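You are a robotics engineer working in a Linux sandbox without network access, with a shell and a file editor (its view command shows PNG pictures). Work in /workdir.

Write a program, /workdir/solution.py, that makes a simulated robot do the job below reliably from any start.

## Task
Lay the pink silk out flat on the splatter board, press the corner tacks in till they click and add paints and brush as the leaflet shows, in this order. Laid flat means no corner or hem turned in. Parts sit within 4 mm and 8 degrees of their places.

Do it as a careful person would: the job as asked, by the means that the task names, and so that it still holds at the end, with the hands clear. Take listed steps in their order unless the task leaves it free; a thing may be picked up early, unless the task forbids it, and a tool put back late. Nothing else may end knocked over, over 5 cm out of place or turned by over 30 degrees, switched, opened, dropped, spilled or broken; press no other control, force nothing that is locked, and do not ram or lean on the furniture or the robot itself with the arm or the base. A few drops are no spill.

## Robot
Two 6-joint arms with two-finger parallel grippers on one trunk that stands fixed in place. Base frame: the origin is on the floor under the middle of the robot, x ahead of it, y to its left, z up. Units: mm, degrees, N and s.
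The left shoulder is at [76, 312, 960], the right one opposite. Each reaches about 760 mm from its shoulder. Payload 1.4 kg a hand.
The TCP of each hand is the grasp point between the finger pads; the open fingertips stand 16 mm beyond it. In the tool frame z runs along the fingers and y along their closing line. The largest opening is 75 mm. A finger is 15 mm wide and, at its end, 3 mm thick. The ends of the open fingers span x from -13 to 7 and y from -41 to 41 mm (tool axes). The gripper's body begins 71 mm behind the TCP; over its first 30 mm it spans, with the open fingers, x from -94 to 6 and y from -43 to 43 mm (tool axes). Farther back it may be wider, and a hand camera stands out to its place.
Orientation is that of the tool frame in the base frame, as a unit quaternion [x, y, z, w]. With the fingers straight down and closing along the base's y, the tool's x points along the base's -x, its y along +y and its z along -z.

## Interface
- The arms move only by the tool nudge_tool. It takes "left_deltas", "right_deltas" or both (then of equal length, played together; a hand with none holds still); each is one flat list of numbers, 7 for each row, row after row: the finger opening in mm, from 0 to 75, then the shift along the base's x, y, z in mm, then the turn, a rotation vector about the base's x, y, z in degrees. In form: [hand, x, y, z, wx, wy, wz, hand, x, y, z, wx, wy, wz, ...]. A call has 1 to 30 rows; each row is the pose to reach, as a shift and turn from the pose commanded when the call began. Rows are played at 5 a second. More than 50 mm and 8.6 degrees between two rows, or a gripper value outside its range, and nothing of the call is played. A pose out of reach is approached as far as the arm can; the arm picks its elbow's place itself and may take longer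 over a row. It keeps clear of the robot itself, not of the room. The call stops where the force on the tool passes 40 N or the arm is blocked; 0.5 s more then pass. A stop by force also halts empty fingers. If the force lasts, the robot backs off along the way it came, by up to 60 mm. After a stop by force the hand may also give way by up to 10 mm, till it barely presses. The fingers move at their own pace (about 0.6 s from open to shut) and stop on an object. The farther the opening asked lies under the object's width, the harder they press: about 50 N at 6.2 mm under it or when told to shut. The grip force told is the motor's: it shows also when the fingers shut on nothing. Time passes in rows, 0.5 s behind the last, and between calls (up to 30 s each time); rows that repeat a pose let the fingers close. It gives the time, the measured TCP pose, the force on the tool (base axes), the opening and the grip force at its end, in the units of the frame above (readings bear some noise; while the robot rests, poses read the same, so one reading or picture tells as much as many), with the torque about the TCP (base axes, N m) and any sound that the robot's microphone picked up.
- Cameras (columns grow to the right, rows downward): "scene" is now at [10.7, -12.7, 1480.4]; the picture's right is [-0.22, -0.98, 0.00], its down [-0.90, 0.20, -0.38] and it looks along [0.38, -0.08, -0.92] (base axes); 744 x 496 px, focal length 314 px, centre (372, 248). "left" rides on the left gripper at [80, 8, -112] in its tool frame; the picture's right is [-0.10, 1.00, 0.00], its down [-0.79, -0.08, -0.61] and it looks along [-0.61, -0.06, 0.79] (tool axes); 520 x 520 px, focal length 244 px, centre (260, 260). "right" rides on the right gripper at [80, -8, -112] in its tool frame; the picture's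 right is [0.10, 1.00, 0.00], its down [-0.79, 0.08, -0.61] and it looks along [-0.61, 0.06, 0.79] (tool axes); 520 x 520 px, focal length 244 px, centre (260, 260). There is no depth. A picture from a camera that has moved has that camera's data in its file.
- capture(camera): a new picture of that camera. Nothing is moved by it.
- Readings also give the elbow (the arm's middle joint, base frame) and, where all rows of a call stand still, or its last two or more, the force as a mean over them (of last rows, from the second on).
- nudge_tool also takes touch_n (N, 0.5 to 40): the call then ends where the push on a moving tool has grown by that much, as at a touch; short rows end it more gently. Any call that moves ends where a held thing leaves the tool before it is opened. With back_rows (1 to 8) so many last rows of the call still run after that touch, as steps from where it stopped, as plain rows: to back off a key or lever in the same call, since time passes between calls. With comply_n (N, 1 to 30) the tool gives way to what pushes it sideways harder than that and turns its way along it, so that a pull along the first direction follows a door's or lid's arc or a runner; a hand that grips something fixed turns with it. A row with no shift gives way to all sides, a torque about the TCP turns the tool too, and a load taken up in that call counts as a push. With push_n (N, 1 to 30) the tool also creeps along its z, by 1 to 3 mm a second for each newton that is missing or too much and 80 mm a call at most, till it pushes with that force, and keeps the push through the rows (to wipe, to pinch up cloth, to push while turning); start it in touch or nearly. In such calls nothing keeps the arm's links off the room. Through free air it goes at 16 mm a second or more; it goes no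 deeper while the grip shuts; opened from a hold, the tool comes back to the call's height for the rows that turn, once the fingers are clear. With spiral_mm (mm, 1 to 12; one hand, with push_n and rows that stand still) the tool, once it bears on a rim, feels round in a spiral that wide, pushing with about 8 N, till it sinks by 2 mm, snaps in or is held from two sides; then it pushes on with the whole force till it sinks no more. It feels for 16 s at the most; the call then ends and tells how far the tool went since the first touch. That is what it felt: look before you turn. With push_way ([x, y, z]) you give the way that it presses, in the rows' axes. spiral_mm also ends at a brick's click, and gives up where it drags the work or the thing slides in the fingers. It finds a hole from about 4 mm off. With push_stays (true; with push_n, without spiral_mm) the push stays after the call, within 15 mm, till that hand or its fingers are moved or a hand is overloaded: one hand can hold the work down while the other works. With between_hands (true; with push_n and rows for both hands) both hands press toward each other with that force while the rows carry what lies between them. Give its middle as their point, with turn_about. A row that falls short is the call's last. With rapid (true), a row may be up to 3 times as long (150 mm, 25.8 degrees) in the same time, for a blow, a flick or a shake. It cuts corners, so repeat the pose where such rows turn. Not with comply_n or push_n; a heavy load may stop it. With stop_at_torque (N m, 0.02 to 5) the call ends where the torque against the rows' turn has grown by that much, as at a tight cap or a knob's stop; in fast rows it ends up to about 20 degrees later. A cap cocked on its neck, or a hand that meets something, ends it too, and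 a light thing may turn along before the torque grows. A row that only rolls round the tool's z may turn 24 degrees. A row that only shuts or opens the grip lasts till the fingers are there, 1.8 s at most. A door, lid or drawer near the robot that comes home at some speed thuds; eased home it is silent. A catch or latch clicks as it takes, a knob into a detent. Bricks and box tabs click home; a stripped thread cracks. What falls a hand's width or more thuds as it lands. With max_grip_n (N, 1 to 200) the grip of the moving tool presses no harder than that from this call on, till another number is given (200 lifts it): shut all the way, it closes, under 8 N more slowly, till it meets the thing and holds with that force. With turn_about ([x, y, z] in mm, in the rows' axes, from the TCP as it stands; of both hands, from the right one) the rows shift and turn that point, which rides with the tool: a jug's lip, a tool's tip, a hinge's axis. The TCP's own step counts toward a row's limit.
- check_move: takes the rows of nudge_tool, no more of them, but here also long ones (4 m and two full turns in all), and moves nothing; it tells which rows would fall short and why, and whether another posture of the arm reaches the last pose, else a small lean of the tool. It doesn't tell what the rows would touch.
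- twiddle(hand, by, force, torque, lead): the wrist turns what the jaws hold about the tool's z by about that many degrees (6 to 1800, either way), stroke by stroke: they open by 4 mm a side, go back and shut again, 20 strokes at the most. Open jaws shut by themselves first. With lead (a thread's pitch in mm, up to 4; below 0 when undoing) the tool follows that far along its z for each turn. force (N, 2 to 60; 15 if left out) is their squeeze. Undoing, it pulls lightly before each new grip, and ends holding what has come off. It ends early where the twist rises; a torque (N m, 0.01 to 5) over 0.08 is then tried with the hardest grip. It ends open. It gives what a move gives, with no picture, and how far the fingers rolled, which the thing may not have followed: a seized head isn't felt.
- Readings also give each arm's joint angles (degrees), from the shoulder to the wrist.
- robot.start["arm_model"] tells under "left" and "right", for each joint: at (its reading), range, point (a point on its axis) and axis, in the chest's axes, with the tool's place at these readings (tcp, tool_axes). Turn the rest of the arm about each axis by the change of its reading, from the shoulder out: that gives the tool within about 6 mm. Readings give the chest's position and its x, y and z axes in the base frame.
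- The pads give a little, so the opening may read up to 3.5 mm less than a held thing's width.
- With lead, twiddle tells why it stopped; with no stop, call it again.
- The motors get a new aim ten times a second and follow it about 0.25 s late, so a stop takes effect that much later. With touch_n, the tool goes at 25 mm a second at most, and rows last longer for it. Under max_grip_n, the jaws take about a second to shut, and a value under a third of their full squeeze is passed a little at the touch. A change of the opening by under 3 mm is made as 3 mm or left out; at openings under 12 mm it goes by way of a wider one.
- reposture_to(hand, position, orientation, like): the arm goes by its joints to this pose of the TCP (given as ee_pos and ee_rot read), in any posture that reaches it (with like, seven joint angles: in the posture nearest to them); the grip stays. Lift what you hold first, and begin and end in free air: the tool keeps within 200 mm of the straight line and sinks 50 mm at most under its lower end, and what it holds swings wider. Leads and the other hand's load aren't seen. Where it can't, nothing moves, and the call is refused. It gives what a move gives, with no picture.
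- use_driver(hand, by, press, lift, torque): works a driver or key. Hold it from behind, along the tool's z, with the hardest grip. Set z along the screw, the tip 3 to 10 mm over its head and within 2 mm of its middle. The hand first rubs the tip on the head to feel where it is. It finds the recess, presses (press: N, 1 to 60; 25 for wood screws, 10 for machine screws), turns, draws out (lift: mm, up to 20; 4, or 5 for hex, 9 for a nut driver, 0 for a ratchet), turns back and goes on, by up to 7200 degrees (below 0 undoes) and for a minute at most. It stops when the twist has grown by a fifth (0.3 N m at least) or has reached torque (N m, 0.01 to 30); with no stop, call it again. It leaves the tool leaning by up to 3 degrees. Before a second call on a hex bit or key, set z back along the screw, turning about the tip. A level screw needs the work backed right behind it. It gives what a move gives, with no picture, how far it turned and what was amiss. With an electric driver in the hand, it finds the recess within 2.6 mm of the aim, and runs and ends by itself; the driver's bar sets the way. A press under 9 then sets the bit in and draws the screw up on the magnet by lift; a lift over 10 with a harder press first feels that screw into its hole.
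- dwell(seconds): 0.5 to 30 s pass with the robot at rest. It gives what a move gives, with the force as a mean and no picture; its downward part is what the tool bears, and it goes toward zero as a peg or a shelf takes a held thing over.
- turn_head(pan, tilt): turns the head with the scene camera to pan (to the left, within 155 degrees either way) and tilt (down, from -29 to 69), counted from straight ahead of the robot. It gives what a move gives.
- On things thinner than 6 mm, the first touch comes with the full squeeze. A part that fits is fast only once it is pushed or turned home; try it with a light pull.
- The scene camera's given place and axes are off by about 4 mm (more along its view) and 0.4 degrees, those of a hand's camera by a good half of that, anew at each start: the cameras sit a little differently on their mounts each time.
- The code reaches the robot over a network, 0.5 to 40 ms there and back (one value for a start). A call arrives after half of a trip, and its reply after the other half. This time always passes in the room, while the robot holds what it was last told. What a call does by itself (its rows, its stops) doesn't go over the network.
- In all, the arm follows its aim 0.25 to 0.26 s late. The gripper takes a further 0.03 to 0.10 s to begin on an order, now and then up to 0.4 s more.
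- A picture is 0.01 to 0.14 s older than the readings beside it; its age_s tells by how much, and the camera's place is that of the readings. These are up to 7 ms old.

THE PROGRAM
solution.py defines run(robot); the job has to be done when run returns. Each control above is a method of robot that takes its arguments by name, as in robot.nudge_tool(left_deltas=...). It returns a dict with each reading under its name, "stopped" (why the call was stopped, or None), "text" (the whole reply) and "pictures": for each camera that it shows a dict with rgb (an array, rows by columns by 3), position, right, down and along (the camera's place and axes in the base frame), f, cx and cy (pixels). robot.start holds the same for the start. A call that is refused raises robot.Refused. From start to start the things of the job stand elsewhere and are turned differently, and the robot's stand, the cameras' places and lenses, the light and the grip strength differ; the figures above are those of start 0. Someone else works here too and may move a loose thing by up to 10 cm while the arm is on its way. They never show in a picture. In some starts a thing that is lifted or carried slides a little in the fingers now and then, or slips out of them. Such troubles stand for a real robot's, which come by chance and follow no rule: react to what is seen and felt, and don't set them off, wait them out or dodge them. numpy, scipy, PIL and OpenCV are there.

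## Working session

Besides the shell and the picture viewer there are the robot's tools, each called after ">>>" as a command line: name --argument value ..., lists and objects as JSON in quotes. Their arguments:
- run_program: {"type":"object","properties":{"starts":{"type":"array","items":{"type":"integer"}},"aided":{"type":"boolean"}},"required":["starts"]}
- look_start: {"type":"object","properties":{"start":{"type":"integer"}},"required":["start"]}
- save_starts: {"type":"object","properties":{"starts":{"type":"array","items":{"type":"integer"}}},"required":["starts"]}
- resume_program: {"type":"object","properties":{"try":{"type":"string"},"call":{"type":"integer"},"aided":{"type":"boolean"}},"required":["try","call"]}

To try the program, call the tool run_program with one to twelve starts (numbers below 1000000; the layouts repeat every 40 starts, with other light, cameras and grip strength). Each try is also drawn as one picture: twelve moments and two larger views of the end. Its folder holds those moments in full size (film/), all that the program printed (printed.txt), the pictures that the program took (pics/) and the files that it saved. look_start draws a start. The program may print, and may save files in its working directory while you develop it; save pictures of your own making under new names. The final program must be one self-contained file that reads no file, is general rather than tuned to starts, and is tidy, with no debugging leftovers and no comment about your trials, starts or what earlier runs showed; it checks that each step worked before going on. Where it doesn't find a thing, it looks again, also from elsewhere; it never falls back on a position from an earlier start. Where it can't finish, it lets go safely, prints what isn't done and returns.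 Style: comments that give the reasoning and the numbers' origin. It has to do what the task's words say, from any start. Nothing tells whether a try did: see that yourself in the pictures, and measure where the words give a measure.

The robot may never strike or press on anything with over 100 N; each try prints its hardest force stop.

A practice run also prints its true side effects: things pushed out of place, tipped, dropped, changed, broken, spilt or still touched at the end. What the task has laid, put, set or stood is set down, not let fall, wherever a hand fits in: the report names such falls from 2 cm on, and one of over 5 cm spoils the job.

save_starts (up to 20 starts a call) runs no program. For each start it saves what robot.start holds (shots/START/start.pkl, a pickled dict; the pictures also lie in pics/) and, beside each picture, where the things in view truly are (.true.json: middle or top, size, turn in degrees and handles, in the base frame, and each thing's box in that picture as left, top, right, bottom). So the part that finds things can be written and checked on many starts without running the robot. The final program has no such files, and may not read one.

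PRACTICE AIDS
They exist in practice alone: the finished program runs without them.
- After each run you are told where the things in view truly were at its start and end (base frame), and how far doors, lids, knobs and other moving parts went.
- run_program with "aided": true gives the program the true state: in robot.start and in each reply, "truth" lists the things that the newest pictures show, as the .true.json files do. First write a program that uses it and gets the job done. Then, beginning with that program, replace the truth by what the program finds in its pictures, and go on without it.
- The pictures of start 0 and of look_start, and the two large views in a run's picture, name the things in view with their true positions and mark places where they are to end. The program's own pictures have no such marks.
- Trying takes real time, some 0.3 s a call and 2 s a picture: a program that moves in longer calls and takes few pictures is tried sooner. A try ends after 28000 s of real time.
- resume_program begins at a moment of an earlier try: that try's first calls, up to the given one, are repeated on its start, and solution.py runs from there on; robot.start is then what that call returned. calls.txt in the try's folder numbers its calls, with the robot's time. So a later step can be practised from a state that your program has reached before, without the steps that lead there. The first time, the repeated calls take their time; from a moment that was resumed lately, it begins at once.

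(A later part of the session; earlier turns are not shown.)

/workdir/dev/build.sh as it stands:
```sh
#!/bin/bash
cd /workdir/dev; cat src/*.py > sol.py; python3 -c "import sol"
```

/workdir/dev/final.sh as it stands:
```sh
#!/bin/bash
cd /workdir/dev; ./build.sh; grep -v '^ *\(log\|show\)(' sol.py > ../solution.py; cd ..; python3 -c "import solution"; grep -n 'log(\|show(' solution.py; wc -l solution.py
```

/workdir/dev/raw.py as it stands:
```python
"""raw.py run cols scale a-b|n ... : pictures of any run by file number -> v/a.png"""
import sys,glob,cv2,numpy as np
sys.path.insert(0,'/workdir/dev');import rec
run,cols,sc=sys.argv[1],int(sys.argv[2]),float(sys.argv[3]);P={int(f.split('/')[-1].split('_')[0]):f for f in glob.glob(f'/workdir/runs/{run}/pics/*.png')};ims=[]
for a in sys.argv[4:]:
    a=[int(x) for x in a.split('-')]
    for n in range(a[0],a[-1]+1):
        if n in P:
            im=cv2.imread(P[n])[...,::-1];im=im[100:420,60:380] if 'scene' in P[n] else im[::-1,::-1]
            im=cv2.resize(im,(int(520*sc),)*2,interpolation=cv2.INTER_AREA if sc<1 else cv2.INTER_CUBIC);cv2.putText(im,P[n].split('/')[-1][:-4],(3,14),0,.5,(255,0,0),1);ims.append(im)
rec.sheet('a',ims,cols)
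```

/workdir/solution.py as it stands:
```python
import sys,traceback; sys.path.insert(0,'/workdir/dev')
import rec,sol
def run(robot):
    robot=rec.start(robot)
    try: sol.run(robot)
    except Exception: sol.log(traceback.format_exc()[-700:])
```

```bash
cd /workdir; for s in 648 649; do echo == $s; sed -n '/snap/,$p' runs/066_start$s/out.txt | grep 'TROUBLE\|plan\|silk\|slid\|splatter\|Stopped\|pressed' | cut -c1-190; done
```

```text
== 648
[173 296s] silk lack [-1.6 -2.2] short [ 1.6 -1.7  0.7  1.1 -1.3 -1.3 -0.2  1. ] miss 3.5 T[[125 124 0] [124 -124 0] [-123 -124 3] [-124 123 1]] 1.0 top3
[177 319s] plan 3.16 left 45.0 [131. -95.   9.] [0. 0. 1.]
[213 356s] pressed 15 [-1.7  1.5 14.8] True <tack [126.8 -94.9  -1.1] tilt 0@-30 q0.00 err [-4.2  0.1 -9.1] t2>
[223 372s] silk lack [-1.8 -2. ] short [ 1.4 -1.5  0.5  0.8 -0.5 -1.2 -0.3  0.8] miss 3.2 T[[125 124 0] [124 -124 0] [-123 -124 3] [-124 123 1]] 1.0 top3
[227 387s] plan 3.08 left 10.0 [-131.  -95.    9.] [0. 0. 1.]
[264 426s] pressed 15 [ 0.2  0.1 14.8] True <tack [-133.   -94.7    4. ] tilt 0@-50 q0.00 err [-2.   0.3 -4. ] t1>
[273 443s] silk lack [-1.5 -2.6] short [ 1.5 -2.   0.6  1.  -0.4 -1.4 -0.1  1. ] miss 3.2 T[[125 124 0] [124 -124 0] [-122 -125 3] [-124 123 1]] 1.0 top3
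[277 456s] plan 4.6 left 15.0 [131.  95.   9.] [0. 0. 1.]
[311 492s] pressed 15 [-2.2 -0.1 14.7] True <tack [128.7  94.4   2.6] tilt 0@-11 q0.00 err [-2.3 -0.6 -5.4] t0>
[320 507s] silk lack [-0.9 -2.5] short [ 1.3 -2.   0.4  0.8 -0.6 -1.4  0.8  0.8] miss 3.0 T[[125 124 0] [124 -124 0] [-122 -125 3] [-124 123 1]] 1.0 top3
[324 515s] plan 7.37 left -40.0 [-131.   95.    9.] [0. 0. 1.]
[360 553s] pressed 18 [ 1.3 -1.7 13.6] True <tack [-130.2   96.2    3.4] tilt 1@-89 q0.00 err [ 0.8  1.2 -4.6] t1>
[369 567s] silk lack [-1.3 -1.6] short [ 1.3 -2.1  0.8  0.8 -0.6 -1.6  0.8  0.8] miss 3.0 T[[125 124 0] [124 -124 0] [-122 -125 3] [-124 123 1]] 1.0 top3
[373 575s] plan 4.87 left 5.0 [ 55.  198.    9.5] [0. 0. 1.]
[415 625s] plan 3.49 left 10.0 [ -3.  198.    9.5] [0. 0. 1.]
[457 672s] plan 3.24 left 10.0 [-61.  198.    9.5] [0. 0. 1.]
[475 691s] TROUBLE the black pot is not properly in the fingers
[507 753s] silk lack [-2.  -1.4] short [ 1.4 -2.1  0.9  0.9 -0.5 -1.5  0.1  0.9] miss 3.0 T[[125 124 0] [124 -124 0] [-122 -125 3] [-124 123 1]] 1.0 top3
[511 762s] plan 3.55 left 10.0 [-61.  198.    9.5] [0. 0. 1.]
[514 766s] TROUBLE the black pot is no longer where it was
[546 826s] silk lack [-1.3 -1.5] short [ 1.3 -2.1  0.8  0.8 -0.6 -1.6  0.7  0.8] miss 3.0 T[[125 124 0] [124 -124 0] [-122 -125 3] [-124 123 1]] 1.0 top3
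[550 835s] plan 3.31 left 10.0 [-61.  198.    9.5] [0. 0. 1.]
[595 885s] plan 4.57 left 0.0 [-119.   198.     9.5] [0. 0. 1.]
[641 937s] plan 9.48 left 85.0 [119.  198.   81.5] [0. 0. 1.]
[710 1035s] silk lack [-1.4 -2.1] short [ 1.4 -2.2  0.8  0.8 -0.6 -1.7  0.7  0.8] miss 3.2 T[[125 124 0] [124 -124 0] [-122 -125 3] [-124 123 1]] 1.0 top3
The splatter board is set up.
== 649
[199 316s] silk lack [-0.9 -0.7] short [ 1.  -0.4  1.   0.6 -1.3 -0.8 -1.   1. ] miss 2.4 T[[124 123 0] [124 -123 0] [-124 -124 0] [-123 123 1]] 1.0 top4
[203 342s] plan 3.57 left 45.0 [131. -95.   9.] [0. 0. 1.]
[237 375s] pressed 12 [ 0.8 -0.7 11.5] True <tack [128.7 -95.4   1.3] tilt 0@-49 q0.00 err [-2.3 -0.4 -6.7] t2>
[247 391s] silk lack [-0.9 -0.1] short [ 0.9 -0.6  0.8  0.5 -0.4 -1.1 -1.1  0.9] miss 2.1 T[[124 123 0] [124 -124 0] [-124 -124 0] [-123 123 1]] 1.0 top4
[251 407s] plan 2.87 left 10.0 [-131.  -95.    9.] [0. 0. 1.]
[283 442s] pressed 15 [ 0.7 -1.8 15.7] True <tack [-131.2  -94.5    4.5] tilt 0@-86 q0.00 err [-0.2  0.5 -3.5] t0>
[292 458s] silk lack [-0.6  0.1] short [ 0.9 -0.6  0.9  0.4 -0.3 -1.  -1.1  0.8] miss 2.4 T[[124 123 0] [124 -124 0] [-124 -124 0] [-123 123 1]] 1.0 top4
[296 471s] plan 4.88 left 25.0 [131.  95.   9.] [0. 0. 1.]
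[331 508s] pressed 15 [-2.   0.6 16.5] True <tack [129.7  95.4   2.8] tilt 0@40 q0.00 err [-1.3  0.4 -5.2] t0>
[340 523s] silk lack [-0.2  0.1] short [ 0.8 -0.7  0.8  0.3 -0.4 -1.1 -0.5  0.7] miss 2.2 T[[124 123 0] [124 -124 0] [-124 -124 0] [-123 123 1]] 1.0 top4
[344 532s] plan 7.42 left -40.0 [-131.   95.    9.] [0. 0. 1.]
[378 567s] pressed 15 [-0.8 -0.5 14.3] True <tack [-130.7   95.4    4. ] tilt 0@-34 q0.00 err [ 0.3  0.4 -4. ] t1>
[387 581s] silk lack [-0.7  1.2] short [ 0.8 -0.5  0.8  0.3 -0.5 -1.1 -0.6  0.8] miss 2.4 T[[124 123 0] [124 -124 0] [-124 -124 0] [-123 123 1]] 1.0 top4
[391 590s] plan 3.47 left 10.0 [ 55.  198.    9.5] [0. 0. 1.]
[431 635s] plan 3.53 left 15.0 [ -3.  198.    9.5] [0. 0. 1.]
[435 641s] TROUBLE the blue pot is no longer where it was
[467 704s] silk lack [-0.2  0.6] short [ 0.8 -0.6  0.8  0.3 -0.4 -1.2 -0.5  0.8] miss 2.2 T[[124 123 0] [124 -124 0] [-124 -124 0] [-123 123 1]] 1.0 top4
[471 712s] plan 3.67 left 10.0 [ -3.  198.    9.5] [0. 0. 1.]
[527 776s] plan 4.1 left 10.0 [-61.  198.    9.5] [0. 0. 1.]
[542 792s] TROUBLE the black pot is not properly in the fingers
[574 854s] silk lack [-0.2  0.7] short [ 1.  -0.6  0.1  0.5 -0.3 -1.1 -0.4  0.8] miss 2.2 T[[124 123 0] [124 -124 0] [-124 -124 0] [-123 123 1]] 1.0 top4
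[578 863s] plan 9.6 left 60.0 [-61.  198.    9.5] [0. 0. 1.]
[619 918s] plan 4.71 left 0.0 [-119.   198.     9.5] [0. 0. 1.]
[658 965s] plan 9.58 left 85.0 [119.  198.   81.5] [0. 0. 1.]
[726 1066s] silk lack [-0.2 -0.1] short [ 1.  -0.8  0.   0.5 -0.3 -1.  -0.3  0.9] miss 2.3 T[[124 123 0] [124 -124 0] [-124 -124 0] [-123 123 1]] 1.0 top4
The splatter board is set up.
```

```bash
cd /workdir; grep -A7 '^\[457 ' runs/066_start648/out.txt | cut -c1-200; grep 'found <black' runs/066_start648/out.txt | cut -c1-160; echo; grep -A7 '^\[527 ' runs/066_start649/out.txt | cut -c1-200; grep 'found <black' runs/066_start649/out.txt | cut -c1-160; cd dev; cat calls.py | head -20; python3 calls.py 066_start648 464 476 left black | cut -c1-220; python3 calls.py 066_start649 534 543 left black | cut -c1-220
```

```text
[457 672s] examined 2 <black pot [ 29.9 323.   -0.7] tilt 0@55 q0.68 err [-0.1 -1.  -0.7] t0> [-0.2 -0.3 -0.4]
[457 672s] plan 3.24 left 10.0 [-61.  198.    9.5] [0. 0. 1.]
[460 677s] before pick <black pot [ 30.1 323.2  -0.9] tilt 0@134 q0.65 err [ 0.1 -0.8 -0.9] t0> [ 0.2  0.2 -0.2]
[465 680s] before pick <black pot [ 30.7 323.1  -1.1] tilt 0@150 q0.67 err [ 0.7 -0.9 -1.1] t0> [ 0.6 -0.1 -0.2]
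[470 685s] gripped 34.5 [ 2.6 -0.8  1. ] <black pot [ 30.7 323.1  -1.1] tilt 0@150 q0.78 err [-0.3  1.1 -2.1] t0>
  [474] stopped in row 5 (left hand): the held thing left the tool; the commanded pose is now the measured one heard: thud|stopped in row 5 (left hand): the held thing left the tool; the commanded pos
[475 691s] TROUBLE the black pot is not properly in the fingers
[501 730s] seated <tack [130.7 -94.9   7.8] tilt 1@-170 q0.97 err [-0.3  0.1 -0.2] t0>
[501 730s] seated <tack [-131.   -95.     7.3] tilt 0@-59 q0.80 err [ 0.   0.  -0.7] t0>
[171 287s] found <black pot [ 30.1 323.3  -0.2] tilt 0@159 q0.78 err [ 0.1 -0.7 -0.2] t0>
[505 741s] found <black pot [ -2.8 295.   -0.3] tilt 1@-105 q0.82 err [ 0.2  0.  -0.3] t0>
[544 812s] found <black pot [ 56.  314.2  -0.2] tilt 0@-93 q0.86 err [ 0.   0.2 -0.2] t0>

[527 776s] examined 2 <black pot [  8.6 395.7   0.1] tilt 0@-132 q0.76 err [ 0.6 -0.3  0.1] t0> [ 0.2 -0.2 -0. ]
[527 776s] plan 4.1 left 10.0 [-61.  198.    9.5] [0. 0. 1.]
[530 780s] before pick <black pot [  8.7 396.4  -0.1] tilt 0@-132 q0.67 err [ 0.7  0.4 -0.1] t0> [ 0.1  0.7 -0.2]
[535 783s] before pick <black pot [  9.  396.7  -0.3] tilt 0@-124 q0.72 err [ 1.   0.7 -0.3] t0> [ 0.3  0.3 -0.2]
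[537 786s] gripped 34.8 [-0.5  0.1 -0.4] <black pot [  9.  396.7  -0.3] tilt 0@-124 q0.83 err [ 1.   0.7 -0.3] t0>
  [541] stopped in row 1 (left hand): the held thing left the tool; the commanded pose is now the measured one stopped in row 1 (left hand): the held thing left the tool; the commanded pose is now the
[542 792s] TROUBLE the black pot is not properly in the fingers
[568 832s] seated <tack [130.8 -94.8   7.7] tilt 1@123 q0.99 err [-0.2  0.2 -0.3] t0>
[568 832s] seated <tack [-131.   -94.9    7.3] tilt 1@104 q0.90 err [ 0.   0.1 -0.7] t0>
[197 307s] found <black pot [  8.3 395.5   0. ] tilt 0@119 q0.77 err [ 0.3 -0.5  0. ] t0>
[465 692s] found <black pot [  8.4 395.9   0.1] tilt 1@-68 q0.83 err [ 0.4 -0.1  0.1] t0>
[572 838s] found <black pot [ 33.3 360.3  -1.6] tilt 91@126 q0.80 err [ 0.3 -0.7  0.4] t90>
"""calls.py run a b [hand] [thing]: compact list of calls"""
import sys,rec,numpy as np
run,a,b=sys.argv[1],int(sys.argv[2]),int(sys.argv[3]);hand=sys.argv[4] if len(sys.argv)>4 else 'left';thing=sys.argv[5] if len(sys.argv)>5 else 'tack'
B=rec.LAY[int(run.split('start')[-1])%40][0]
import pickle
f=open(f'/workdir/runs/{run}/replies.pkl','rb')
while 1:
    try:n,name,kw,r=pickle.load(f)
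    except Exception:break
    if a<=n<=b and hand+'_ee_pos' in r:
        p=np.array(r[hand+'_ee_pos'])-B
        T=[t for t in r.get('truth',[]) if t['name'].endswith(thing)]
        t=min(T,key=lambda t:np.linalg.norm(t['centre']-B-p)) if T else None
        d=kw.get(hand+'_deltas')
        print(n,name[:5],f"{r['t']:.1f}",len(d)//7 if d else '',np.array(d[-7:]) if d else '',p,np.array(r[hand+'_ft_force']),r[hand+'_gripper_width'],t and (t['centre']-B,t['tilt']),'STOP' if r['stopped'] else '')
464 nudge 680.5 1 [55.   2.8  2.2  3.8 -0.6 -0.2  0.4] [ 29.9 322.2  42.6] [ 0.5  0.1 -1.1] 54.6 None 
466 nudge 681.8 3 [ 55.   -5.1   2.7 -32.8   0.7   1.4   0.5] [ 31.7 324.6  19.4] [-0.3 -0.6 -0.2] 54.6 None 
467 nudge 682.5 1 [55.   1.6 -3.9  8.4 -0.1 -0.9 -0.2] [ 28.4 323.3  19.4] [ 0.8  0.2 -0.8] 54.6 None 
468 nudge 683.3 1 [55.   3.6 -1.4 -3.   0.   0.   0. ] [ 29.8 322.6  19.9] [-1.4 -0.1  0.5] 54.6 None 
469 nudge 684.0 1 [55.   0.6 -0.6 -0.8  0.   0.1  0.1] [ 31.9 321.6  20.8] [-1.2  0.7  0. ] 54.6 None 
470 nudge 685.4 1 [0. 0. 0. 0. 0. 0. 0.] [ 34.  320.9  21.6] [-0.7  0.4  0. ] 34.5 None 
471 nudge 686.5 3 [ 0.   2.7  2.8 23.8  0.1 -1.  -0.1] [ 34.5 322.3  37.2] [-0.2  0.3 -1.4] 34.8 None 
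472 nudge 687.7 3 [ 0.  -3.8 -0.4 33.9 -0.6  0.4 -0.3] [ 28.8 322.2  70.3] [-0.2  0.5 -1.1] 34.5 None 
474 nudge 689.2 10 [   0.   -92.5 -133.7    9.4   -1.2    0.4   -4.9] [ -3.9 282.6 109.7] [ 3.5 -0.6  0.3] 0.0 None STOP
475 nudge 690.9 6 [  0.  -56.7 -93.5 -24.8  -0.7  -2.   -3.5] [-61.  189.8  83.1] [ 0.8  0.1 -0.2] 0.0 None 
476 nudge 691.9 2 [ 0.  -0.1  0.  -0.  -0.   0.1  0. ] [-61.  189.3  84. ] [ 0.5 -1.1 -0.4] 0.0 None 
534 nudge 782.9 1 [55.  -3.8 -0.7 -1.1 -0.   0.7  0. ] [ 10.  398.6  42.7] [ 3.  -0.9 -0.7] 54.6 None 
536 nudge 784.2 3 [ 55.   -2.   -0.4 -30.3  -0.9   1.1  -0.7] [ 10.7 398.2  20. ] [ 0.3  0.  -0.1] 54.6 None 
537 nudge 785.7 1 [0. 0. 0. 0. 0. 0. 0.] [ 10.7 398.5  20. ] [-0.1  0.   2.1] 34.8 None 
538 nudge 786.8 3 [ 0.   7.5  0.2 27.1  0.9 -1.8  0.2] [ 10.3 397.   35.9] [ 1.9 -0.6 -1.4] 34.8 None 
539 nudge 787.9 3 [ 0.   0.4  0.4 35.7  0.1  0.1 -0.7] [ 11.6 397.4  71.1] [ 0.4  0.3 -1.5] 28.1 None 
541 nudge 788.4 15 [   0.   -80.  -204.9   -0.3   -0.2    1.5  -60.1] [ 12.4 396.6  72.9] [ 1.1  0.1 -0.5] 0.0 None STOP
542 nudge 792.0 15 [   0.   -78.4 -203.7    3.2   -0.     1.   -60.3] [-63.7 191.   80.5] [-0.3  0.3  0.5] 0.0 None 
543 nudge 792.9 2 [ 0.   0.  -0.2 -0.   0.   0.   0. ] [-64.  191.   80.1] [0.2 1.2 1. ] 0.0 None 
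```

```bash
cd /workdir; dev/final.sh; awk 'length>120' solution.py; cp solution.py dev/solution_067.py; rm -rf dev/src_067; cp -r dev/src dev/src_067; diff dev/solution_065.py solution.py
```

```text
2254 solution.py
1454,1456c1454,1458
<             # lowers it by 10 mm, and the wrist that bends as a tack is pressed by as much again.
<             slide, wanted = p[:, None] + SLIDE_EDGE @ inverse(R), 20 if held.shape is TACK else 10
<             cost += 3 * np.maximum(wanted - (slide[..., 2] - ground(slide)).min(1), 0)
---
>             # lowers it by 10 mm, and the wrist that bends as a tack is pressed by as much again. Over the silk,
>             # which a mere touch would shift, it keeps another 10 mm to spare.
>             slide = p[:, None] + SLIDE_EDGE @ inverse(R)
>             wanted = 10 + 10 * (held.shape is TACK) + 10 * (abs(slide[..., :2]).max(-1) < SILK_SIZE / 2)
>             cost += 3 * np.maximum(wanted - slide[..., 2] + ground(slide), 0).max(1)
2219a2222,2224
>                     if goal.shape is TACK:
>                         # If that has shifted the silk, it is put right before the job goes on.
>                         laying.keep()
```

>>> run_program --starts '[660,661,662,663,664,665,666,667,668,669,670,671]'

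```text
start 660: the program ran to its end; ended at 1402 s after 787 calls; force stops 0; side effects: none; picture: runs/067_start660/film.png
truly, at the start (base frame, mm): pink silk middle [463.0, -341.0, 757.0], its own corners [[489.0, -279.0, 740.0], [502.0, -408.0, 740.0], [393.0, -440.0, 740.0], [397.0, -228.0, 742.0]], 43% lying open; splatter board top [500.0, -40.0, 760.0], turned -90.0 degrees; red paint pot middle [698.0, 334.0, 760.0], turned 122.0 degrees; blue paint pot middle [321.0, 208.0, 760.0], turned 152.0 degrees; black paint pot middle [364.0, 406.0, 760.0], turned -75.0 degrees; yellow paint pot middle [587.0, 226.0, 760.0], turned -67.0 degrees; white splatter brush middle [605.0, 438.0, 754.0], turned -93.0 degrees; silk tack middle [542.0, 306.0, 759.0], turned 174.0 degrees; silk tack middle [466.0, 457.0, 759.0], turned -72.0 degrees; silk tack middle [421.0, 213.0, 757.0], turned -75.0 degrees; silk tack middle [494.0, 227.0, 756.0], turned 55.0 degrees; tack block middle [390.0, 305.0, 749.0], turned -90.0 degrees; brush rest middle [599.0, 439.0, 747.0], turned -93.0 degrees
truly, at the end (base frame, mm): pink silk middle [501.0, -39.0, 760.0], its own corners [[625.0, 84.0, 760.0], [624.0, -164.0, 760.0], [376.0, -162.0, 760.0], [378.0, 86.0, 761.0]], 100% lying open; splatter board top [500.0, -40.0, 760.0], turned -90.0 degrees; red paint pot middle [698.0, 334.0, 760.0], turned 122.0 degrees; blue paint pot middle [320.0, 208.0, 760.0], turned 153.0 degrees; black paint pot middle [364.0, 406.0, 760.0], turned -75.0 degrees; yellow paint pot middle [587.0, 226.0, 760.0], turned -67.0 degrees; white splatter brush middle [605.0, 438.0, 754.0], turned -93.0 degrees; silk tack middle [631.0, -135.0, 768.0], turned 65.0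 degrees; silk tack middle [356.0, 217.0, 756.0], turned -150.0 degrees; silk tack middle [631.0, 55.0, 768.0], turned 176.0 degrees; silk tack middle [369.0, -135.0, 768.0], turned -5.0 degrees; tack block middle [398.0, 284.0, 749.0], turned -103.0 degrees
Stopped, as no hand can take the tack to its place. Not done: tack, red pot, blue pot, black pot, yellow pot, brush.

start 661: the program ran to its end; ended at 1204 s after 732 calls; force stops 0; side effects: none; picture: runs/067_start661/film.png
truly, at the start (base frame, mm): pink silk middle [413.0, -391.0, 757.0], its own corners [[439.0, -329.0, 740.0], [452.0, -459.0, 740.0], [343.0, -491.0, 740.0], [347.0, -278.0, 742.0]], 43% lying open; splatter board top [450.0, -90.0, 760.0], turned -90.0 degrees; red paint pot middle [583.0, 418.0, 760.0], turned -155.0 degrees; blue paint pot middle [531.0, 309.0, 760.0], turned 72.0 degrees; black paint pot middle [639.0, 229.0, 760.0], turned 75.0 degrees; yellow paint pot middle [540.0, 202.0, 760.0], turned -36.0 degrees; white splatter brush middle [426.0, 367.0, 754.0], turned -92.0 degrees; silk tack middle [488.0, 428.0, 759.0], turned 33.0 degrees; silk tack middle [259.0, 208.0, 759.0], turned -156.0 degrees; silk tack middle [288.0, 362.0, 759.0], turned -44.0 degrees; silk tack middle [339.0, 228.0, 764.0], turned 70.0 degrees; brush rest middle [420.0, 368.0, 747.0], turned -92.0 degrees; tack block middle [355.0, 259.0, 749.0], turned -91.0 degrees
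truly, at the end (base frame, mm): pink silk middle [450.0, -90.0, 760.0], its own corners [[573.0, 34.0, 760.0], [574.0, -214.0, 760.0], [326.0, -212.0, 760.0], [328.0, 35.0, 761.0]], 100% lying open; splatter board top [450.0, -90.0, 760.0], turned -90.0 degrees; red paint pot middle [505.0, 108.0, 769.0], turned -179.0 degrees; blue paint pot middle [447.0, 108.0, 769.0], turned 112.0 degrees; black paint pot middle [389.0, 108.0, 769.0], turned 84.0 degrees; yellow paint pot middle [330.0, 108.0, 769.0], turned -36.0 degrees; white splatter brush middle [568.0, 108.0, 841.0], turned -134.0 degrees; silk tack middle [319.0, -185.0, 768.0], turned -57.0 degrees; silk tack middle [581.0, -185.0, 768.0], turned 135.0 degrees; silk tack middle [581.0, 5.0, 768.0], turned -150.0 degrees; silk tack middle [319.0, 5.0, 768.0], turned 98.0 degrees; brush rest middle [420.0, 368.0, 747.0], turned -92.0 degrees; tack block middle [355.0, 254.0, 749.0], turned -84.0 degrees
The splatter board is set up.

start 662: the program ran to its end; ended at 1044 s after 720 calls; force stops 0; side effects: none; picture: runs/067_start662/film.png
truly, at the start (base frame, mm): pink silk middle [413.0, -341.0, 757.0], its own corners [[439.0, -279.0, 740.0], [452.0, -408.0, 740.0], [343.0, -440.0, 740.0], [347.0, -228.0, 742.0]], 43% lying open; splatter board top [450.0, -40.0, 760.0], turned -90.0 degrees; red paint pot middle [512.0, 247.0, 760.0], turned 67.0 degrees; blue paint pot middle [382.0, 474.0, 760.0], turned 56.0 degrees; black paint pot middle [510.0, 361.0, 760.0], turned 5.0 degrees; yellow paint pot middle [318.0, 438.0, 760.0], turned 169.0 degrees; white splatter brush middle [506.0, 423.0, 754.0], turned -80.0 degrees; silk tack middle [254.0, 385.0, 759.0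], turned 93.0 degrees; silk tack middle [269.0, 267.0, 756.0], turned -21.0 degrees; silk tack middle [335.0, 228.0, 755.0], turned -15.0 degrees; silk tack middle [451.0, 274.0, 759.0], turned 94.0 degrees; tack block middle [340.0, 305.0, 749.0], turned -90.0 degrees; brush rest middle [500.0, 422.0, 747.0], turned -80.0 degrees
truly, at the end (base frame, mm): pink silk middle [451.0, -40.0, 760.0], its own corners [[575.0, 83.0, 760.0], [575.0, -165.0, 760.0], [327.0, -164.0, 760.0], [327.0, 85.0, 761.0]], 100% lying open; splatter board top [450.0, -40.0, 760.0], turned -90.0 degrees; red paint pot middle [504.0, 158.0, 769.0], turned 72.0 degrees; blue paint pot middle [447.0, 158.0, 769.0], turned 26.0 degrees; black paint pot middle [388.0, 159.0, 769.0], turned -15.0 degrees; yellow paint pot middle [330.0, 158.0, 769.0], turned 117.0 degrees; white splatter brush middle [569.0, 158.0, 841.0], turned -124.0 degrees; silk tack middle [319.0, -135.0, 768.0], turned -72.0 degrees; silk tack middle [581.0, 55.0, 768.0], turned -113.0 degrees; silk tack middle [319.0, 55.0, 768.0], turned -121.0 degrees; silk tack middle [581.0, -135.0, 768.0], turned 115.0 degrees; tack block middle [340.0, 305.0, 749.0], turned -90.0 degrees; brush rest middle [500.0, 421.0, 747.0], turned -81.0 degrees
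The splatter board is set up.

start 663: the program ran to its end; ended at 973 s after 688 calls; force stops 0; side effects: none; picture: runs/067_start663/film.png
truly, at the start (base frame, mm): pink silk middle [463.0, -341.0, 757.0], its own corners [[489.0, -279.0, 740.0], [502.0, -409.0, 740.0], [393.0, -441.0, 740.0], [397.0, -228.0, 742.0]], 43% lying open; splatter board top [500.0, -40.0, 760.0], turned -90.0 degrees; red paint pot middle [543.0, 463.0, 760.0], turned 178.0 degrees; blue paint pot middle [506.0, 266.0, 760.0], turned -40.0 degrees; black paint pot middle [644.0, 333.0, 760.0], turned 149.0 degrees; yellow paint pot middle [633.0, 219.0, 760.0], turned -173.0 degrees; white splatter brush middle [624.0, 400.0, 754.0], turned -82.0 degrees; silk tack middle [574.0, 287.0, 759.0], turned 154.0 degrees; silk tack middle [394.0, 454.0, 759.0], turned 161.0 degrees; silk tack middle [381.0, 216.0, 756.0], turned 106.0 degrees; silk tack middle [462.0, 436.0, 759.0], turned -172.0 degrees; tack block middle [390.0, 305.0, 749.0], turned -90.0 degrees; brush rest middle [618.0, 400.0, 747.0], turned -82.0 degrees
truly, at the end (base frame, mm): pink silk middle [500.0, -41.0, 760.0], its own corners [[624.0, 83.0, 760.0], [623.0, -165.0, 760.0], [376.0, -163.0, 760.0], [378.0, 84.0, 761.0]], 100% lying open; splatter board top [500.0, -40.0, 760.0], turned -90.0 degrees; red paint pot middle [555.0, 158.0, 769.0], turned 163.0 degrees; blue paint pot middle [497.0, 158.0, 769.0], turned -40.0 degrees; black paint pot middle [438.0, 158.0, 769.0], turned 139.0 degrees; yellow paint pot middle [381.0, 159.0, 769.0], turned -118.0 degrees; white splatter brush middle [618.0, 157.0, 841.0], turned -119.0 degrees; silk tack middle [631.0,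 -135.0, 768.0], turned 44.0 degrees; silk tack middle [631.0, 55.0, 768.0], turned 115.0 degrees; silk tack middle [369.0, 55.0, 768.0], turned 158.0 degrees; silk tack middle [369.0, -135.0, 768.0], turned 134.0 degrees; tack block middle [390.0, 305.0, 749.0], turned -90.0 degrees
The splatter board is set up.

start 664: the program ran to its end; ended at 800 s after 577 calls; force stops 0; side effects: none; picture: runs/067_start664/film.png
truly, at the start (base frame, mm): pink silk middle [413.0, -391.0, 757.0], its own corners [[439.0, -329.0, 740.0], [452.0, -458.0, 740.0], [343.0, -490.0, 740.0], [347.0, -278.0, 742.0]], 43% lying open; splatter board top [450.0, -90.0, 760.0], turned -90.0 degrees; red paint pot middle [490.0, 308.0, 760.0], turned -86.0 degrees; blue paint pot middle [512.0, 169.0, 760.0], turned -143.0 degrees; black paint pot middle [564.0, 418.0, 760.0], turned -119.0 degrees; yellow paint pot middle [626.0, 198.0, 760.0], turned -176.0 degrees; white splatter brush middle [437.0, 383.0, 754.0], turned -92.0 degrees; silk tack middle [309.0, 367.0, 759.0], turned -38.0 degrees; silk tack middle [438.0, 174.0, 759.0], turned 96.0 degrees; silk tack middle [321.0, 173.0, 759.0], turned -16.0 degrees; silk tack middle [266.0, 294.0, 756.0], turned 10.0 degrees; brush rest middle [431.0, 384.0, 747.0], turned -92.0 degrees; tack block middle [340.0, 255.0, 749.0], turned -90.0 degrees
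truly, at the end (base frame, mm): pink silk middle [450.0, -89.0, 760.0], its own corners [[573.0, 35.0, 760.0], [573.0, -213.0, 760.0], [325.0, -212.0, 760.0], [327.0, 35.0, 761.0]], 100% lying open; splatter board top [450.0, -90.0, 760.0], turned -90.0 degrees; red paint pot middle [504.0, 108.0, 769.0], turned -101.0 degrees; blue paint pot middle [447.0, 109.0, 769.0], turned -58.0 degrees; black paint pot middle [389.0, 108.0, 769.0], turned -144.0 degrees; yellow paint pot middle [330.0, 108.0, 769.0], turned -175.0 degrees; white splatter brush middle [568.0, 108.0, 841.0], turned -121.0 degrees; silk tack middle [319.0, -185.0, 768.0], turned -158.0 degrees; silk tack middle [581.0, -185.0, 768.0], turned 53.0 degrees; silk tack middle [581.0, 5.0, 768.0], turned -75.0 degrees; silk tack middle [319.0, 5.0, 768.0], turned 53.0 degrees; brush rest middle [431.0, 382.0, 747.0], turned -93.0 degrees; tack block middle [340.0, 255.0, 749.0], turned -90.0 degrees
The splatter board is set up.

start 665: the program ran to its end; ended at 874 s after 651 calls; force stops 0; side effects: none; picture: runs/067_start665/film.png
truly, at the start (base frame, mm): pink silk middle [463.0, -291.0, 757.0], its own corners [[489.0, -229.0, 740.0], [502.0, -358.0, 740.0], [393.0, -390.0, 740.0], [397.0, -178.0, 742.0]], 43% lying open; splatter board top [500.0, 10.0, 760.0], turned -90.0 degrees; red paint pot middle [663.0, 401.0, 760.0], turned -70.0 degrees; blue paint pot middle [404.0, 519.0, 760.0], turned -36.0 degrees; black paint pot middle [324.0, 490.0, 760.0], turned 162.0 degrees; yellow paint pot middle [643.0, 284.0, 760.0], turned 1.0 degrees; white splatter brush middle [459.0, 461.0, 754.0], turned -92.0 degrees; silk tack middle [566.0, 285.0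, 756.0], turned 162.0 degrees; silk tack middle [373.0, 263.0, 757.0], turned -149.0 degrees; silk tack middle [364.0, 337.0, 764.0], turned 96.0 degrees; silk tack middle [508.0, 354.0, 759.0], turned -129.0 degrees; tack block middle [389.0, 368.0, 749.0], turned -84.0 degrees; brush rest middle [453.0, 462.0, 747.0], turned -92.0 degrees
truly, at the end (base frame, mm): pink silk middle [499.0, 10.0, 760.0], its own corners [[623.0, 134.0, 761.0], [622.0, -114.0, 760.0], [375.0, -114.0, 760.0], [375.0, 135.0, 761.0]], 100% lying open; splatter board top [500.0, 10.0, 760.0], turned -90.0 degrees; red paint pot middle [554.0, 208.0, 769.0], turned -75.0 degrees; blue paint pot middle [497.0, 209.0, 769.0], turned -117.0 degrees; black paint pot middle [438.0, 208.0, 769.0], turned 156.0 degrees; yellow paint pot middle [382.0, 208.0, 769.0], turned 27.0 degrees; white splatter brush middle [617.0, 207.0, 841.0], turned -121.0 degrees; silk tack middle [631.0, -85.0, 768.0], turned 75.0 degrees; silk tack middle [631.0, 105.0, 768.0], turned 118.0 degrees; silk tack middle [369.0, 105.0, 768.0], turned 40.0 degrees; silk tack middle [369.0, -85.0, 768.0], turned 166.0 degrees; tack block middle [388.0, 368.0, 749.0], turned -84.0 degrees; brush rest middle [453.0, 461.0, 747.0], turned -92.0 degrees
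The splatter board is set up.

start 666: the program ran to its end; ended at 960 s after 695 calls; force stops 0; side effects: none; picture: runs/067_start666/film.png
truly, at the start (base frame, mm): pink silk middle [313.0, -341.0, 757.0], its own corners [[339.0, -279.0, 740.0], [352.0, -408.0, 740.0], [243.0, -440.0, 740.0], [247.0, -228.0, 742.0]], 43% lying open; splatter board top [350.0, -40.0, 760.0], turned -90.0 degrees; red paint pot middle [189.0, 439.0, 760.0], turned 29.0 degrees; blue paint pot middle [319.0, 478.0, 760.0], turned -10.0 degrees; black paint pot middle [431.0, 237.0, 760.0], turned -10.0 degrees; yellow paint pot middle [396.0, 334.0, 760.0], turned -78.0 degrees; white splatter brush middle [355.0, 411.0, 754.0], turned -105.0 degrees; silk tack middle [364.0, 269.0, 759.0], turned 125.0 degrees; silk tack middle [549.0, 394.0, 759.0], turned 90.0 degrees; silk tack middle [207.0, 269.0, 764.0], turned 91.0 degrees; silk tack middle [502.0, 275.0, 759.0], turned 114.0 degrees; tack block middle [234.0, 298.0, 749.0], turned -89.0 degrees; brush rest middle [350.0, 414.0, 747.0], turned -105.0 degrees; splatter board leaflet middle [676.0, 86.0, 873.0], turned -101.0 degrees
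truly, at the end (base frame, mm): pink silk middle [349.0, -40.0, 760.0], its own corners [[472.0, 85.0, 760.0], [473.0, -163.0, 760.0], [226.0, -163.0, 760.0], [225.0, 85.0, 761.0]], 100% lying open; splatter board top [350.0, -40.0, 760.0], turned -90.0 degrees; red paint pot middle [404.0, 158.0, 769.0], turned -130.0 degrees; blue paint pot middle [346.0, 158.0, 769.0], turned -90.0 degrees; black paint pot middle [289.0, 159.0, 769.0], turned -60.0 degrees; yellow paint pot middle [231.0, 158.0, 769.0], turned -163.0 degrees; white splatter brush middle [469.0, 158.0, 841.0], turned -121.0 degrees; silk tack middle [481.0, 55.0, 768.0], turned 129.0 degrees; silk tack middle [481.0, -135.0, 768.0], turned 50.0 degrees; silk tack middle [219.0, 55.0, 768.0], turned 70.0 degrees; silk tack middle [219.0, -135.0, 768.0], turned 49.0 degrees; brush rest middle [350.0, 414.0, 747.0], turned -105.0 degrees; tack block middle [235.0, 298.0, 749.0], turned -89.0 degrees
The splatter board is set up.

start 667: the program ran to its end; ended at 1529 s after 885 calls; force stops 0; side effects: none; picture: runs/067_start667/film.png
truly, at the start (base frame, mm): pink silk middle [363.0, -391.0, 757.0], its own corners [[389.0, -329.0, 740.0], [402.0, -458.0, 740.0], [293.0, -490.0, 740.0], [297.0, -278.0, 742.0]], 43% lying open; splatter board top [400.0, -90.0, 760.0], turned -90.0 degrees; red paint pot middle [254.0, 362.0, 760.0], turned -151.0 degrees; blue paint pot middle [466.0, 231.0, 760.0], turned 90.0 degrees; black paint pot middle [323.0, 424.0, 760.0], turned -172.0 degrees; yellow paint pot middle [495.0, 289.0, 760.0], turned 63.0 degrees; white splatter brush middle [384.0, 362.0, 754.0], turned -78.0 degrees; silk tack middle [482.0, 164.0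, 757.0], turned -12.0 degrees; silk tack middle [395.0, 260.0, 759.0], turned -90.0 degrees; silk tack middle [360.0, 153.0, 766.0], turned -142.0 degrees; silk tack middle [562.0, 264.0, 759.0], turned -66.0 degrees; tack block middle [290.0, 255.0, 749.0], turned -90.0 degrees; brush rest middle [378.0, 361.0, 747.0], turned -78.0 degrees
truly, at the end (base frame, mm): pink silk middle [400.0, -90.0, 761.0], its own corners [[524.0, 34.0, 760.0], [524.0, -213.0, 760.0], [276.0, -213.0, 760.0], [276.0, 34.0, 762.0]], 100% lying open; splatter board top [400.0, -90.0, 760.0], turned -90.0 degrees; red paint pot middle [455.0, 108.0, 769.0], turned 149.0 degrees; blue paint pot middle [396.0, 108.0, 769.0], turned 30.0 degrees; black paint pot middle [339.0, 109.0, 769.0], turned 122.0 degrees; yellow paint pot middle [280.0, 109.0, 769.0], turned 93.0 degrees; white splatter brush middle [518.0, 107.0, 841.0], turned -136.0 degrees; silk tack middle [269.0, 5.0, 768.0], turned -1.0 degrees; silk tack middle [531.0, 5.0, 768.0], turned -105.0 degrees; silk tack middle [531.0, -185.0, 768.0], turned 160.0 degrees; silk tack middle [269.0, -185.0, 768.0], turned -134.0 degrees; brush rest middle [378.0, 360.0, 747.0], turned -78.0 degrees; tack block middle [290.0, 255.0, 749.0], turned -90.0 degrees
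The splatter board is set up.

start 668: the program ran to its end; ended at 1465 s after 864 calls; force stops 0; side effects: none; picture: runs/067_start668/film.png
truly, at the start (base frame, mm): pink silk middle [413.0, -291.0, 757.0], its own corners [[439.0, -229.0, 740.0], [452.0, -359.0, 740.0], [343.0, -391.0, 740.0], [347.0, -178.0, 742.0]], 43% lying open; splatter board top [450.0, 10.0, 760.0], turned -90.0 degrees; red paint pot middle [346.0, 513.0, 760.0], turned -58.0 degrees; blue paint pot middle [413.0, 335.0, 760.0], turned -109.0 degrees; black paint pot middle [589.0, 315.0, 760.0], turned 87.0 degrees; yellow paint pot middle [488.0, 369.0, 760.0], turned -109.0 degrees; white splatter brush middle [496.0, 509.0, 754.0], turned -89.0 degrees; silk tack middle [708.0, 371.0, 759.0], turned -102.0 degrees; silk tack middle [250.0, 430.0, 757.0], turned 143.0 degrees; silk tack middle [523.0, 269.0, 759.0], turned -131.0 degrees; silk tack middle [392.0, 270.0, 759.0], turned 54.0 degrees; tack block middle [317.0, 385.0, 749.0], turned -92.0 degrees; brush rest middle [490.0, 510.0, 747.0], turned -89.0 degrees
truly, at the end (base frame, mm): pink silk middle [451.0, 10.0, 761.0], its own corners [[574.0, 134.0, 760.0], [574.0, -114.0, 760.0], [326.0, -112.0, 760.0], [330.0, 135.0, 762.0]], 100% lying open; splatter board top [450.0, 10.0, 760.0], turned -90.0 degrees; red paint pot middle [505.0, 209.0, 769.0], turned -88.0 degrees; blue paint pot middle [447.0, 208.0, 769.0], turned -109.0 degrees; black paint pot middle [389.0, 208.0, 769.0], turned 92.0 degrees; yellow paint pot middle [330.0, 208.0, 769.0], turned -114.0 degrees; white splatter brush middle [569.0, 208.0, 841.0], turned -152.0 degrees; silk tack middle [581.0,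 -85.0, 768.0], turned -117.0 degrees; silk tack middle [319.0, 105.0, 768.0], turned 125.0 degrees; silk tack middle [319.0, -85.0, 768.0], turned -150.0 degrees; silk tack middle [581.0, 105.0, 768.0], turned -32.0 degrees; tack block middle [317.0, 385.0, 749.0], turned -92.0 degrees; brush rest middle [490.0, 509.0, 747.0], turned -89.0 degrees
The splatter board is set up.

start 669: the program ran to its end; ended at 1006 s after 709 calls; force stops 0; side effects: none; picture: runs/067_start669/film.png
truly, at the start (base frame, mm): pink silk middle [313.0, -441.0, 757.0], its own corners [[339.0, -379.0, 740.0], [352.0, -508.0, 740.0], [243.0, -540.0, 740.0], [247.0, -328.0, 742.0]], 43% lying open; splatter board top [350.0, -140.0, 760.0], turned -90.0 degrees; red paint pot middle [521.0, 253.0, 760.0], turned -92.0 degrees; blue paint pot middle [418.0, 169.0, 760.0], turned -94.0 degrees; black paint pot middle [351.0, 365.0, 760.0], turned -178.0 degrees; yellow paint pot middle [489.0, 191.0, 760.0], turned 40.0 degrees; white splatter brush middle [388.0, 296.0, 754.0], turned -88.0 degrees; silk tack middle [216.0, 345.0, 759.0], turned 46.0 degrees; silk tack middle [356.0, 226.0, 759.0], turned -73.0 degrees; silk tack middle [350.0, 144.0, 759.0], turned -16.0 degrees; silk tack middle [242.0, 115.0, 757.0], turned 174.0 degrees; tack block middle [240.0, 205.0, 749.0], turned -90.0 degrees; brush rest middle [382.0, 296.0, 747.0], turned -88.0 degrees; splatter board leaflet middle [708.0, -57.0, 873.0], turned -102.0 degrees
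truly, at the end (base frame, mm): pink silk middle [351.0, -139.0, 760.0], its own corners [[474.0, -15.0, 760.0], [474.0, -263.0, 760.0], [226.0, -262.0, 760.0], [228.0, -14.0, 761.0]], 100% lying open; splatter board top [350.0, -140.0, 760.0], turned -90.0 degrees; red paint pot middle [405.0, 59.0, 769.0], turned -127.0 degrees; blue paint pot middle [347.0, 58.0, 769.0], turned -109.0 degrees; black paint pot middle [288.0, 58.0, 769.0], turned 142.0 degrees; yellow paint pot middle [231.0, 59.0, 769.0], turned 60.0 degrees; white splatter brush middle [468.0, 57.0, 841.0], turned -147.0 degrees; silk tack middle [219.0, -45.0, 768.0], turned 51.0 degrees; silk tack middle [481.0, -235.0, 768.0], turned -133.0 degrees; silk tack middle [219.0, -235.0, 768.0], turned 178.0 degrees; silk tack middle [481.0, -45.0, 768.0], turned 108.0 degrees; brush rest middle [382.0, 295.0, 747.0], turned -88.0 degrees; tack block middle [240.0, 205.0, 749.0], turned -90.0 degrees
The splatter board is set up.

start 670: the program ran to its end; ended at 1217 s after 817 calls; force stops 0; side effects: none; picture: runs/067_start670/film.png
truly, at the start (base frame, mm): pink silk middle [413.0, -491.0, 757.0], its own corners [[439.0, -429.0, 740.0], [452.0, -558.0, 740.0], [343.0, -590.0, 740.0], [347.0, -378.0, 742.0]], 43% lying open; splatter board top [450.0, -190.0, 760.0], turned -90.0 degrees; red paint pot middle [553.0, 71.0, 760.0], turned -64.0 degrees; blue paint pot middle [444.0, 323.0, 760.0], turned 169.0 degrees; black paint pot middle [288.0, 255.0, 760.0], turned 171.0 degrees; yellow paint pot middle [675.0, 237.0, 760.0], turned 50.0 degrees; white splatter brush middle [541.0, 260.0, 754.0], turned -101.0 degrees; silk tack middle [360.0,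 70.0, 756.0], turned -57.0 degrees; silk tack middle [257.0, 135.0, 759.0], turned 74.0 degrees; silk tack middle [458.0, 100.0, 759.0], turned -81.0 degrees; silk tack middle [608.0, 139.0, 759.0], turned 64.0 degrees; tack block middle [340.0, 155.0, 749.0], turned -90.0 degrees; brush rest middle [535.0, 261.0, 747.0], turned -101.0 degrees
truly, at the end (base frame, mm): pink silk middle [449.0, -191.0, 761.0], its own corners [[572.0, -67.0, 760.0], [572.0, -314.0, 760.0], [324.0, -314.0, 760.0], [326.0, -66.0, 761.0]], 100% lying open; splatter board top [450.0, -190.0, 760.0], turned -90.0 degrees; red paint pot middle [505.0, 8.0, 769.0], turned 5.0 degrees; blue paint pot middle [447.0, 8.0, 769.0], turned -146.0 degrees; black paint pot middle [388.0, 8.0, 769.0], turned -115.0 degrees; yellow paint pot middle [331.0, 8.0, 769.0], turned 21.0 degrees; white splatter brush middle [568.0, 7.0, 841.0], turned -124.0 degrees; silk tack middle [581.0, -95.0, 768.0], turned -125.0 degrees; silk tack middle [319.0, -285.0, 768.0], turned 43.0 degrees; silk tack middle [581.0, -285.0, 768.0], turned -116.0 degrees; silk tack middle [319.0, -95.0, 768.0], turned 48.0 degrees; tack block middle [340.0, 155.0, 749.0], turned -90.0 degrees
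The splatter board is set up.

start 671: the program ran to its end; ended at 1634 s after 1077 calls; force stops 0; side effects: none; picture: runs/067_start671/film.png
truly, at the start (base frame, mm): pink silk middle [363.0, -391.0, 757.0], its own corners [[389.0, -329.0, 740.0], [402.0, -458.0, 740.0], [293.0, -490.0, 740.0], [297.0, -278.0, 742.0]], 43% lying open; splatter board top [400.0, -90.0, 760.0], turned -90.0 degrees; red paint pot middle [525.0, 338.0, 760.0], turned 85.0 degrees; blue paint pot middle [607.0, 186.0, 760.0], turned -56.0 degrees; black paint pot middle [638.0, 260.0, 760.0], turned 99.0 degrees; yellow paint pot middle [499.0, 183.0, 760.0], turned 56.0 degrees; white splatter brush middle [388.0, 349.0, 754.0], turned -94.0 degrees; silk tack middle [406.0, 265.0, 759.0], turned 35.0 degrees; silk tack middle [246.0, 376.0, 759.0], turned -28.0 degrees; silk tack middle [216.0, 205.0, 759.0], turned 141.0 degrees; silk tack middle [425.0, 163.0, 757.0], turned -62.0 degrees; tack block middle [290.0, 255.0, 749.0], turned -90.0 degrees; brush rest middle [382.0, 350.0, 747.0], turned -94.0 degrees
truly, at the end (base frame, mm): pink silk middle [402.0, -90.0, 760.0], its own corners [[525.0, 34.0, 760.0], [526.0, -213.0, 760.0], [278.0, -214.0, 760.0], [277.0, 34.0, 761.0]], 100% lying open; splatter board top [400.0, -90.0, 760.0], turned -90.0 degrees; red paint pot middle [455.0, 108.0, 769.0], turned 89.0 degrees; blue paint pot middle [397.0, 108.0, 769.0], turned -44.0 degrees; black paint pot middle [339.0, 109.0, 769.0], turned 96.0 degrees; yellow paint pot middle [281.0, 109.0, 769.0], turned 67.0 degrees; white splatter brush middle [518.0, 108.0, 841.0], turned -135.0 degrees; silk tack middle [531.0, -185.0,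 768.0], turned -11.0 degrees; silk tack middle [531.0, 5.0, 768.0], turned -144.0 degrees; silk tack middle [269.0, 5.0, 768.0], turned 71.0 degrees; silk tack middle [269.0, -185.0, 768.0], turned -164.0 degrees; brush rest middle [382.0, 350.0, 747.0], turned -94.0 degrees; tack block middle [290.0, 255.0, 749.0], turned -90.0 degrees
The splatter board is set up.
```

```bash
cd /workdir; cd dev; ls ../runs/067_start660/pics/*.png | xargs -n1 basename | sed 's/.png//;s/_left/l/;s/_right/r/;s/_scene/S/' | tr '\n' ' '
```

```text
000l 000r 000S 005S 006S 009l 011l 013l 016l 018l 021l 026r 028r 031r 033r 036r 038r 041S 043r 066S 069r 081S 083r 100S 102r 116S 118l 130S 132r 144S 146l 162S 164l 178S 180l 195S 197r 212S 214r 231S 233r 246S 248l 262S 264l 278S 280r 295S 297l 311S 313r 326S 327S 329l 331l 333l 335l 337l 339S 342l 344l 348l 356S 358r 360r 362r 364r 367l 369l 371l 374l 376l 379r 381r 384S 387l 389l 392l 397l 408r 409l 410r 413l 414r 430l 432l 437r 440r 448l 449r 450l 453r 454l 469r 470l 474S 476l 478l 482l 487l 498r 499l 500r 503l 504r 521l 522r 525S 527l 529l 532l 535l 544r 545l 546r 549l 550r 566l 567r 570S 572l 574l 581S 583r 585r 587r 589r 592l 594l 596l 598l 600l 602l 604l 607S 609l 611l 618S 620r 622r 624r 626r 629l 631l 633l 635l 637l 639l 641l 643S 645l 647l 649S 651r 653r 655r 657r 660l 662l 664l 666l 668l 670l 672l 675S 677l 679l 681S 683r 685r 687r 689r 692l 694l 696l 698l 700l 702l 704l 706S 708l 710l 712S 714r 716r 718r 720r 723l 725l 727l 729l 731l 733l 735l 737S 739l 741l 743S 745r 747r 749r 751r 754l 756l 758l 760l 762l 764l 766l 768S 770l 772l 774S 776r 778r 780r 782r 785l 787l 789l 791l 793l 795l 797l 799S 801l 803l 805S 807r 809r 811r 813r 816l 818l 820l 822l 824l 826l 828l 830S 832l 834l 
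```

View /workdir/runs/067_start660/film.png

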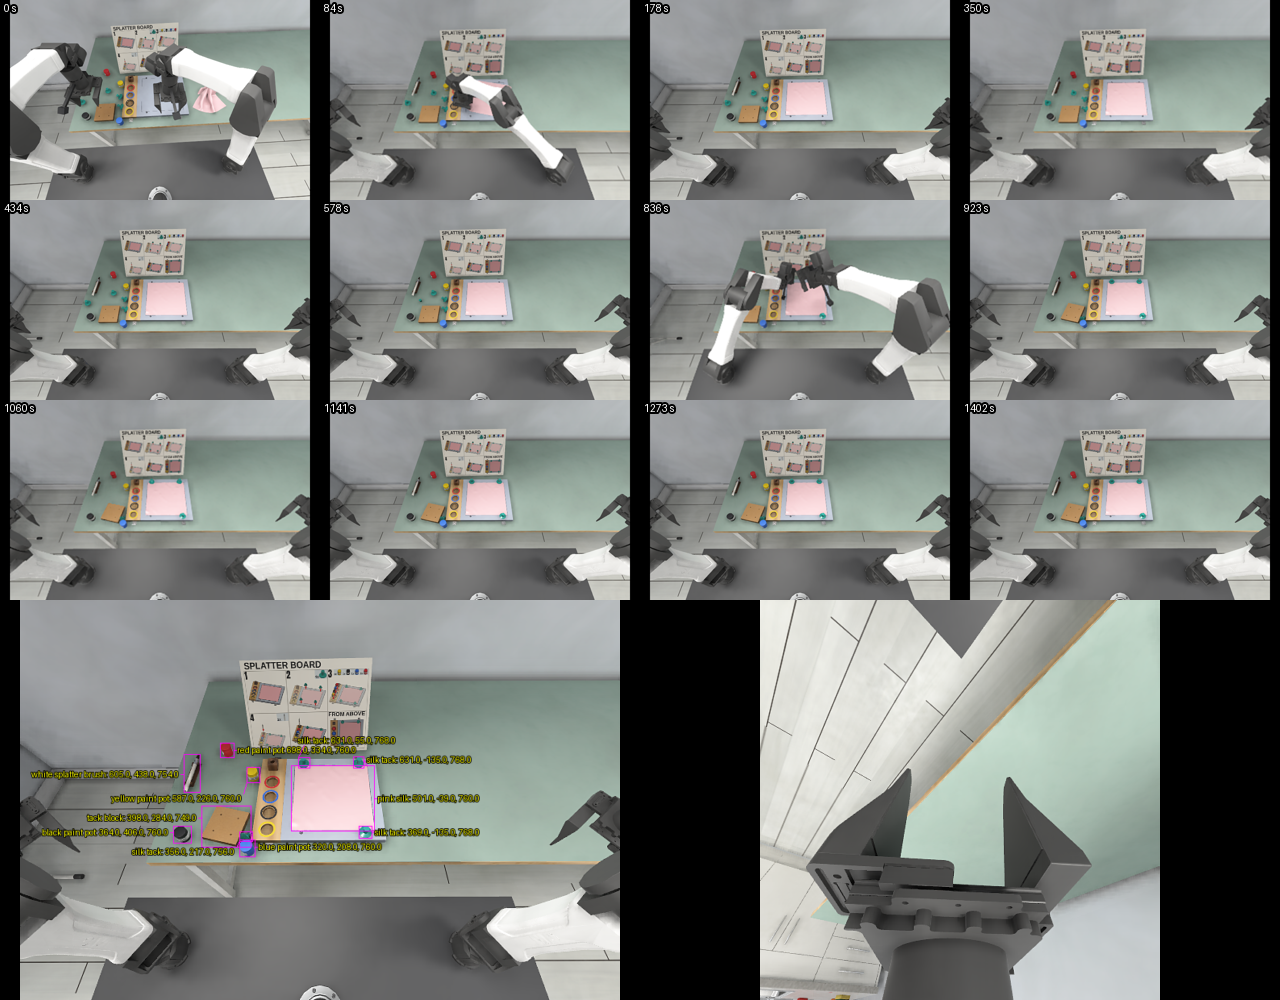

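```bash
cd /workdir/dev; python3 raw.py 067_start660 6 0.5 339-414 430 432 437 440 448 449 474 572 574 645 647
```

```text
(no output)
```

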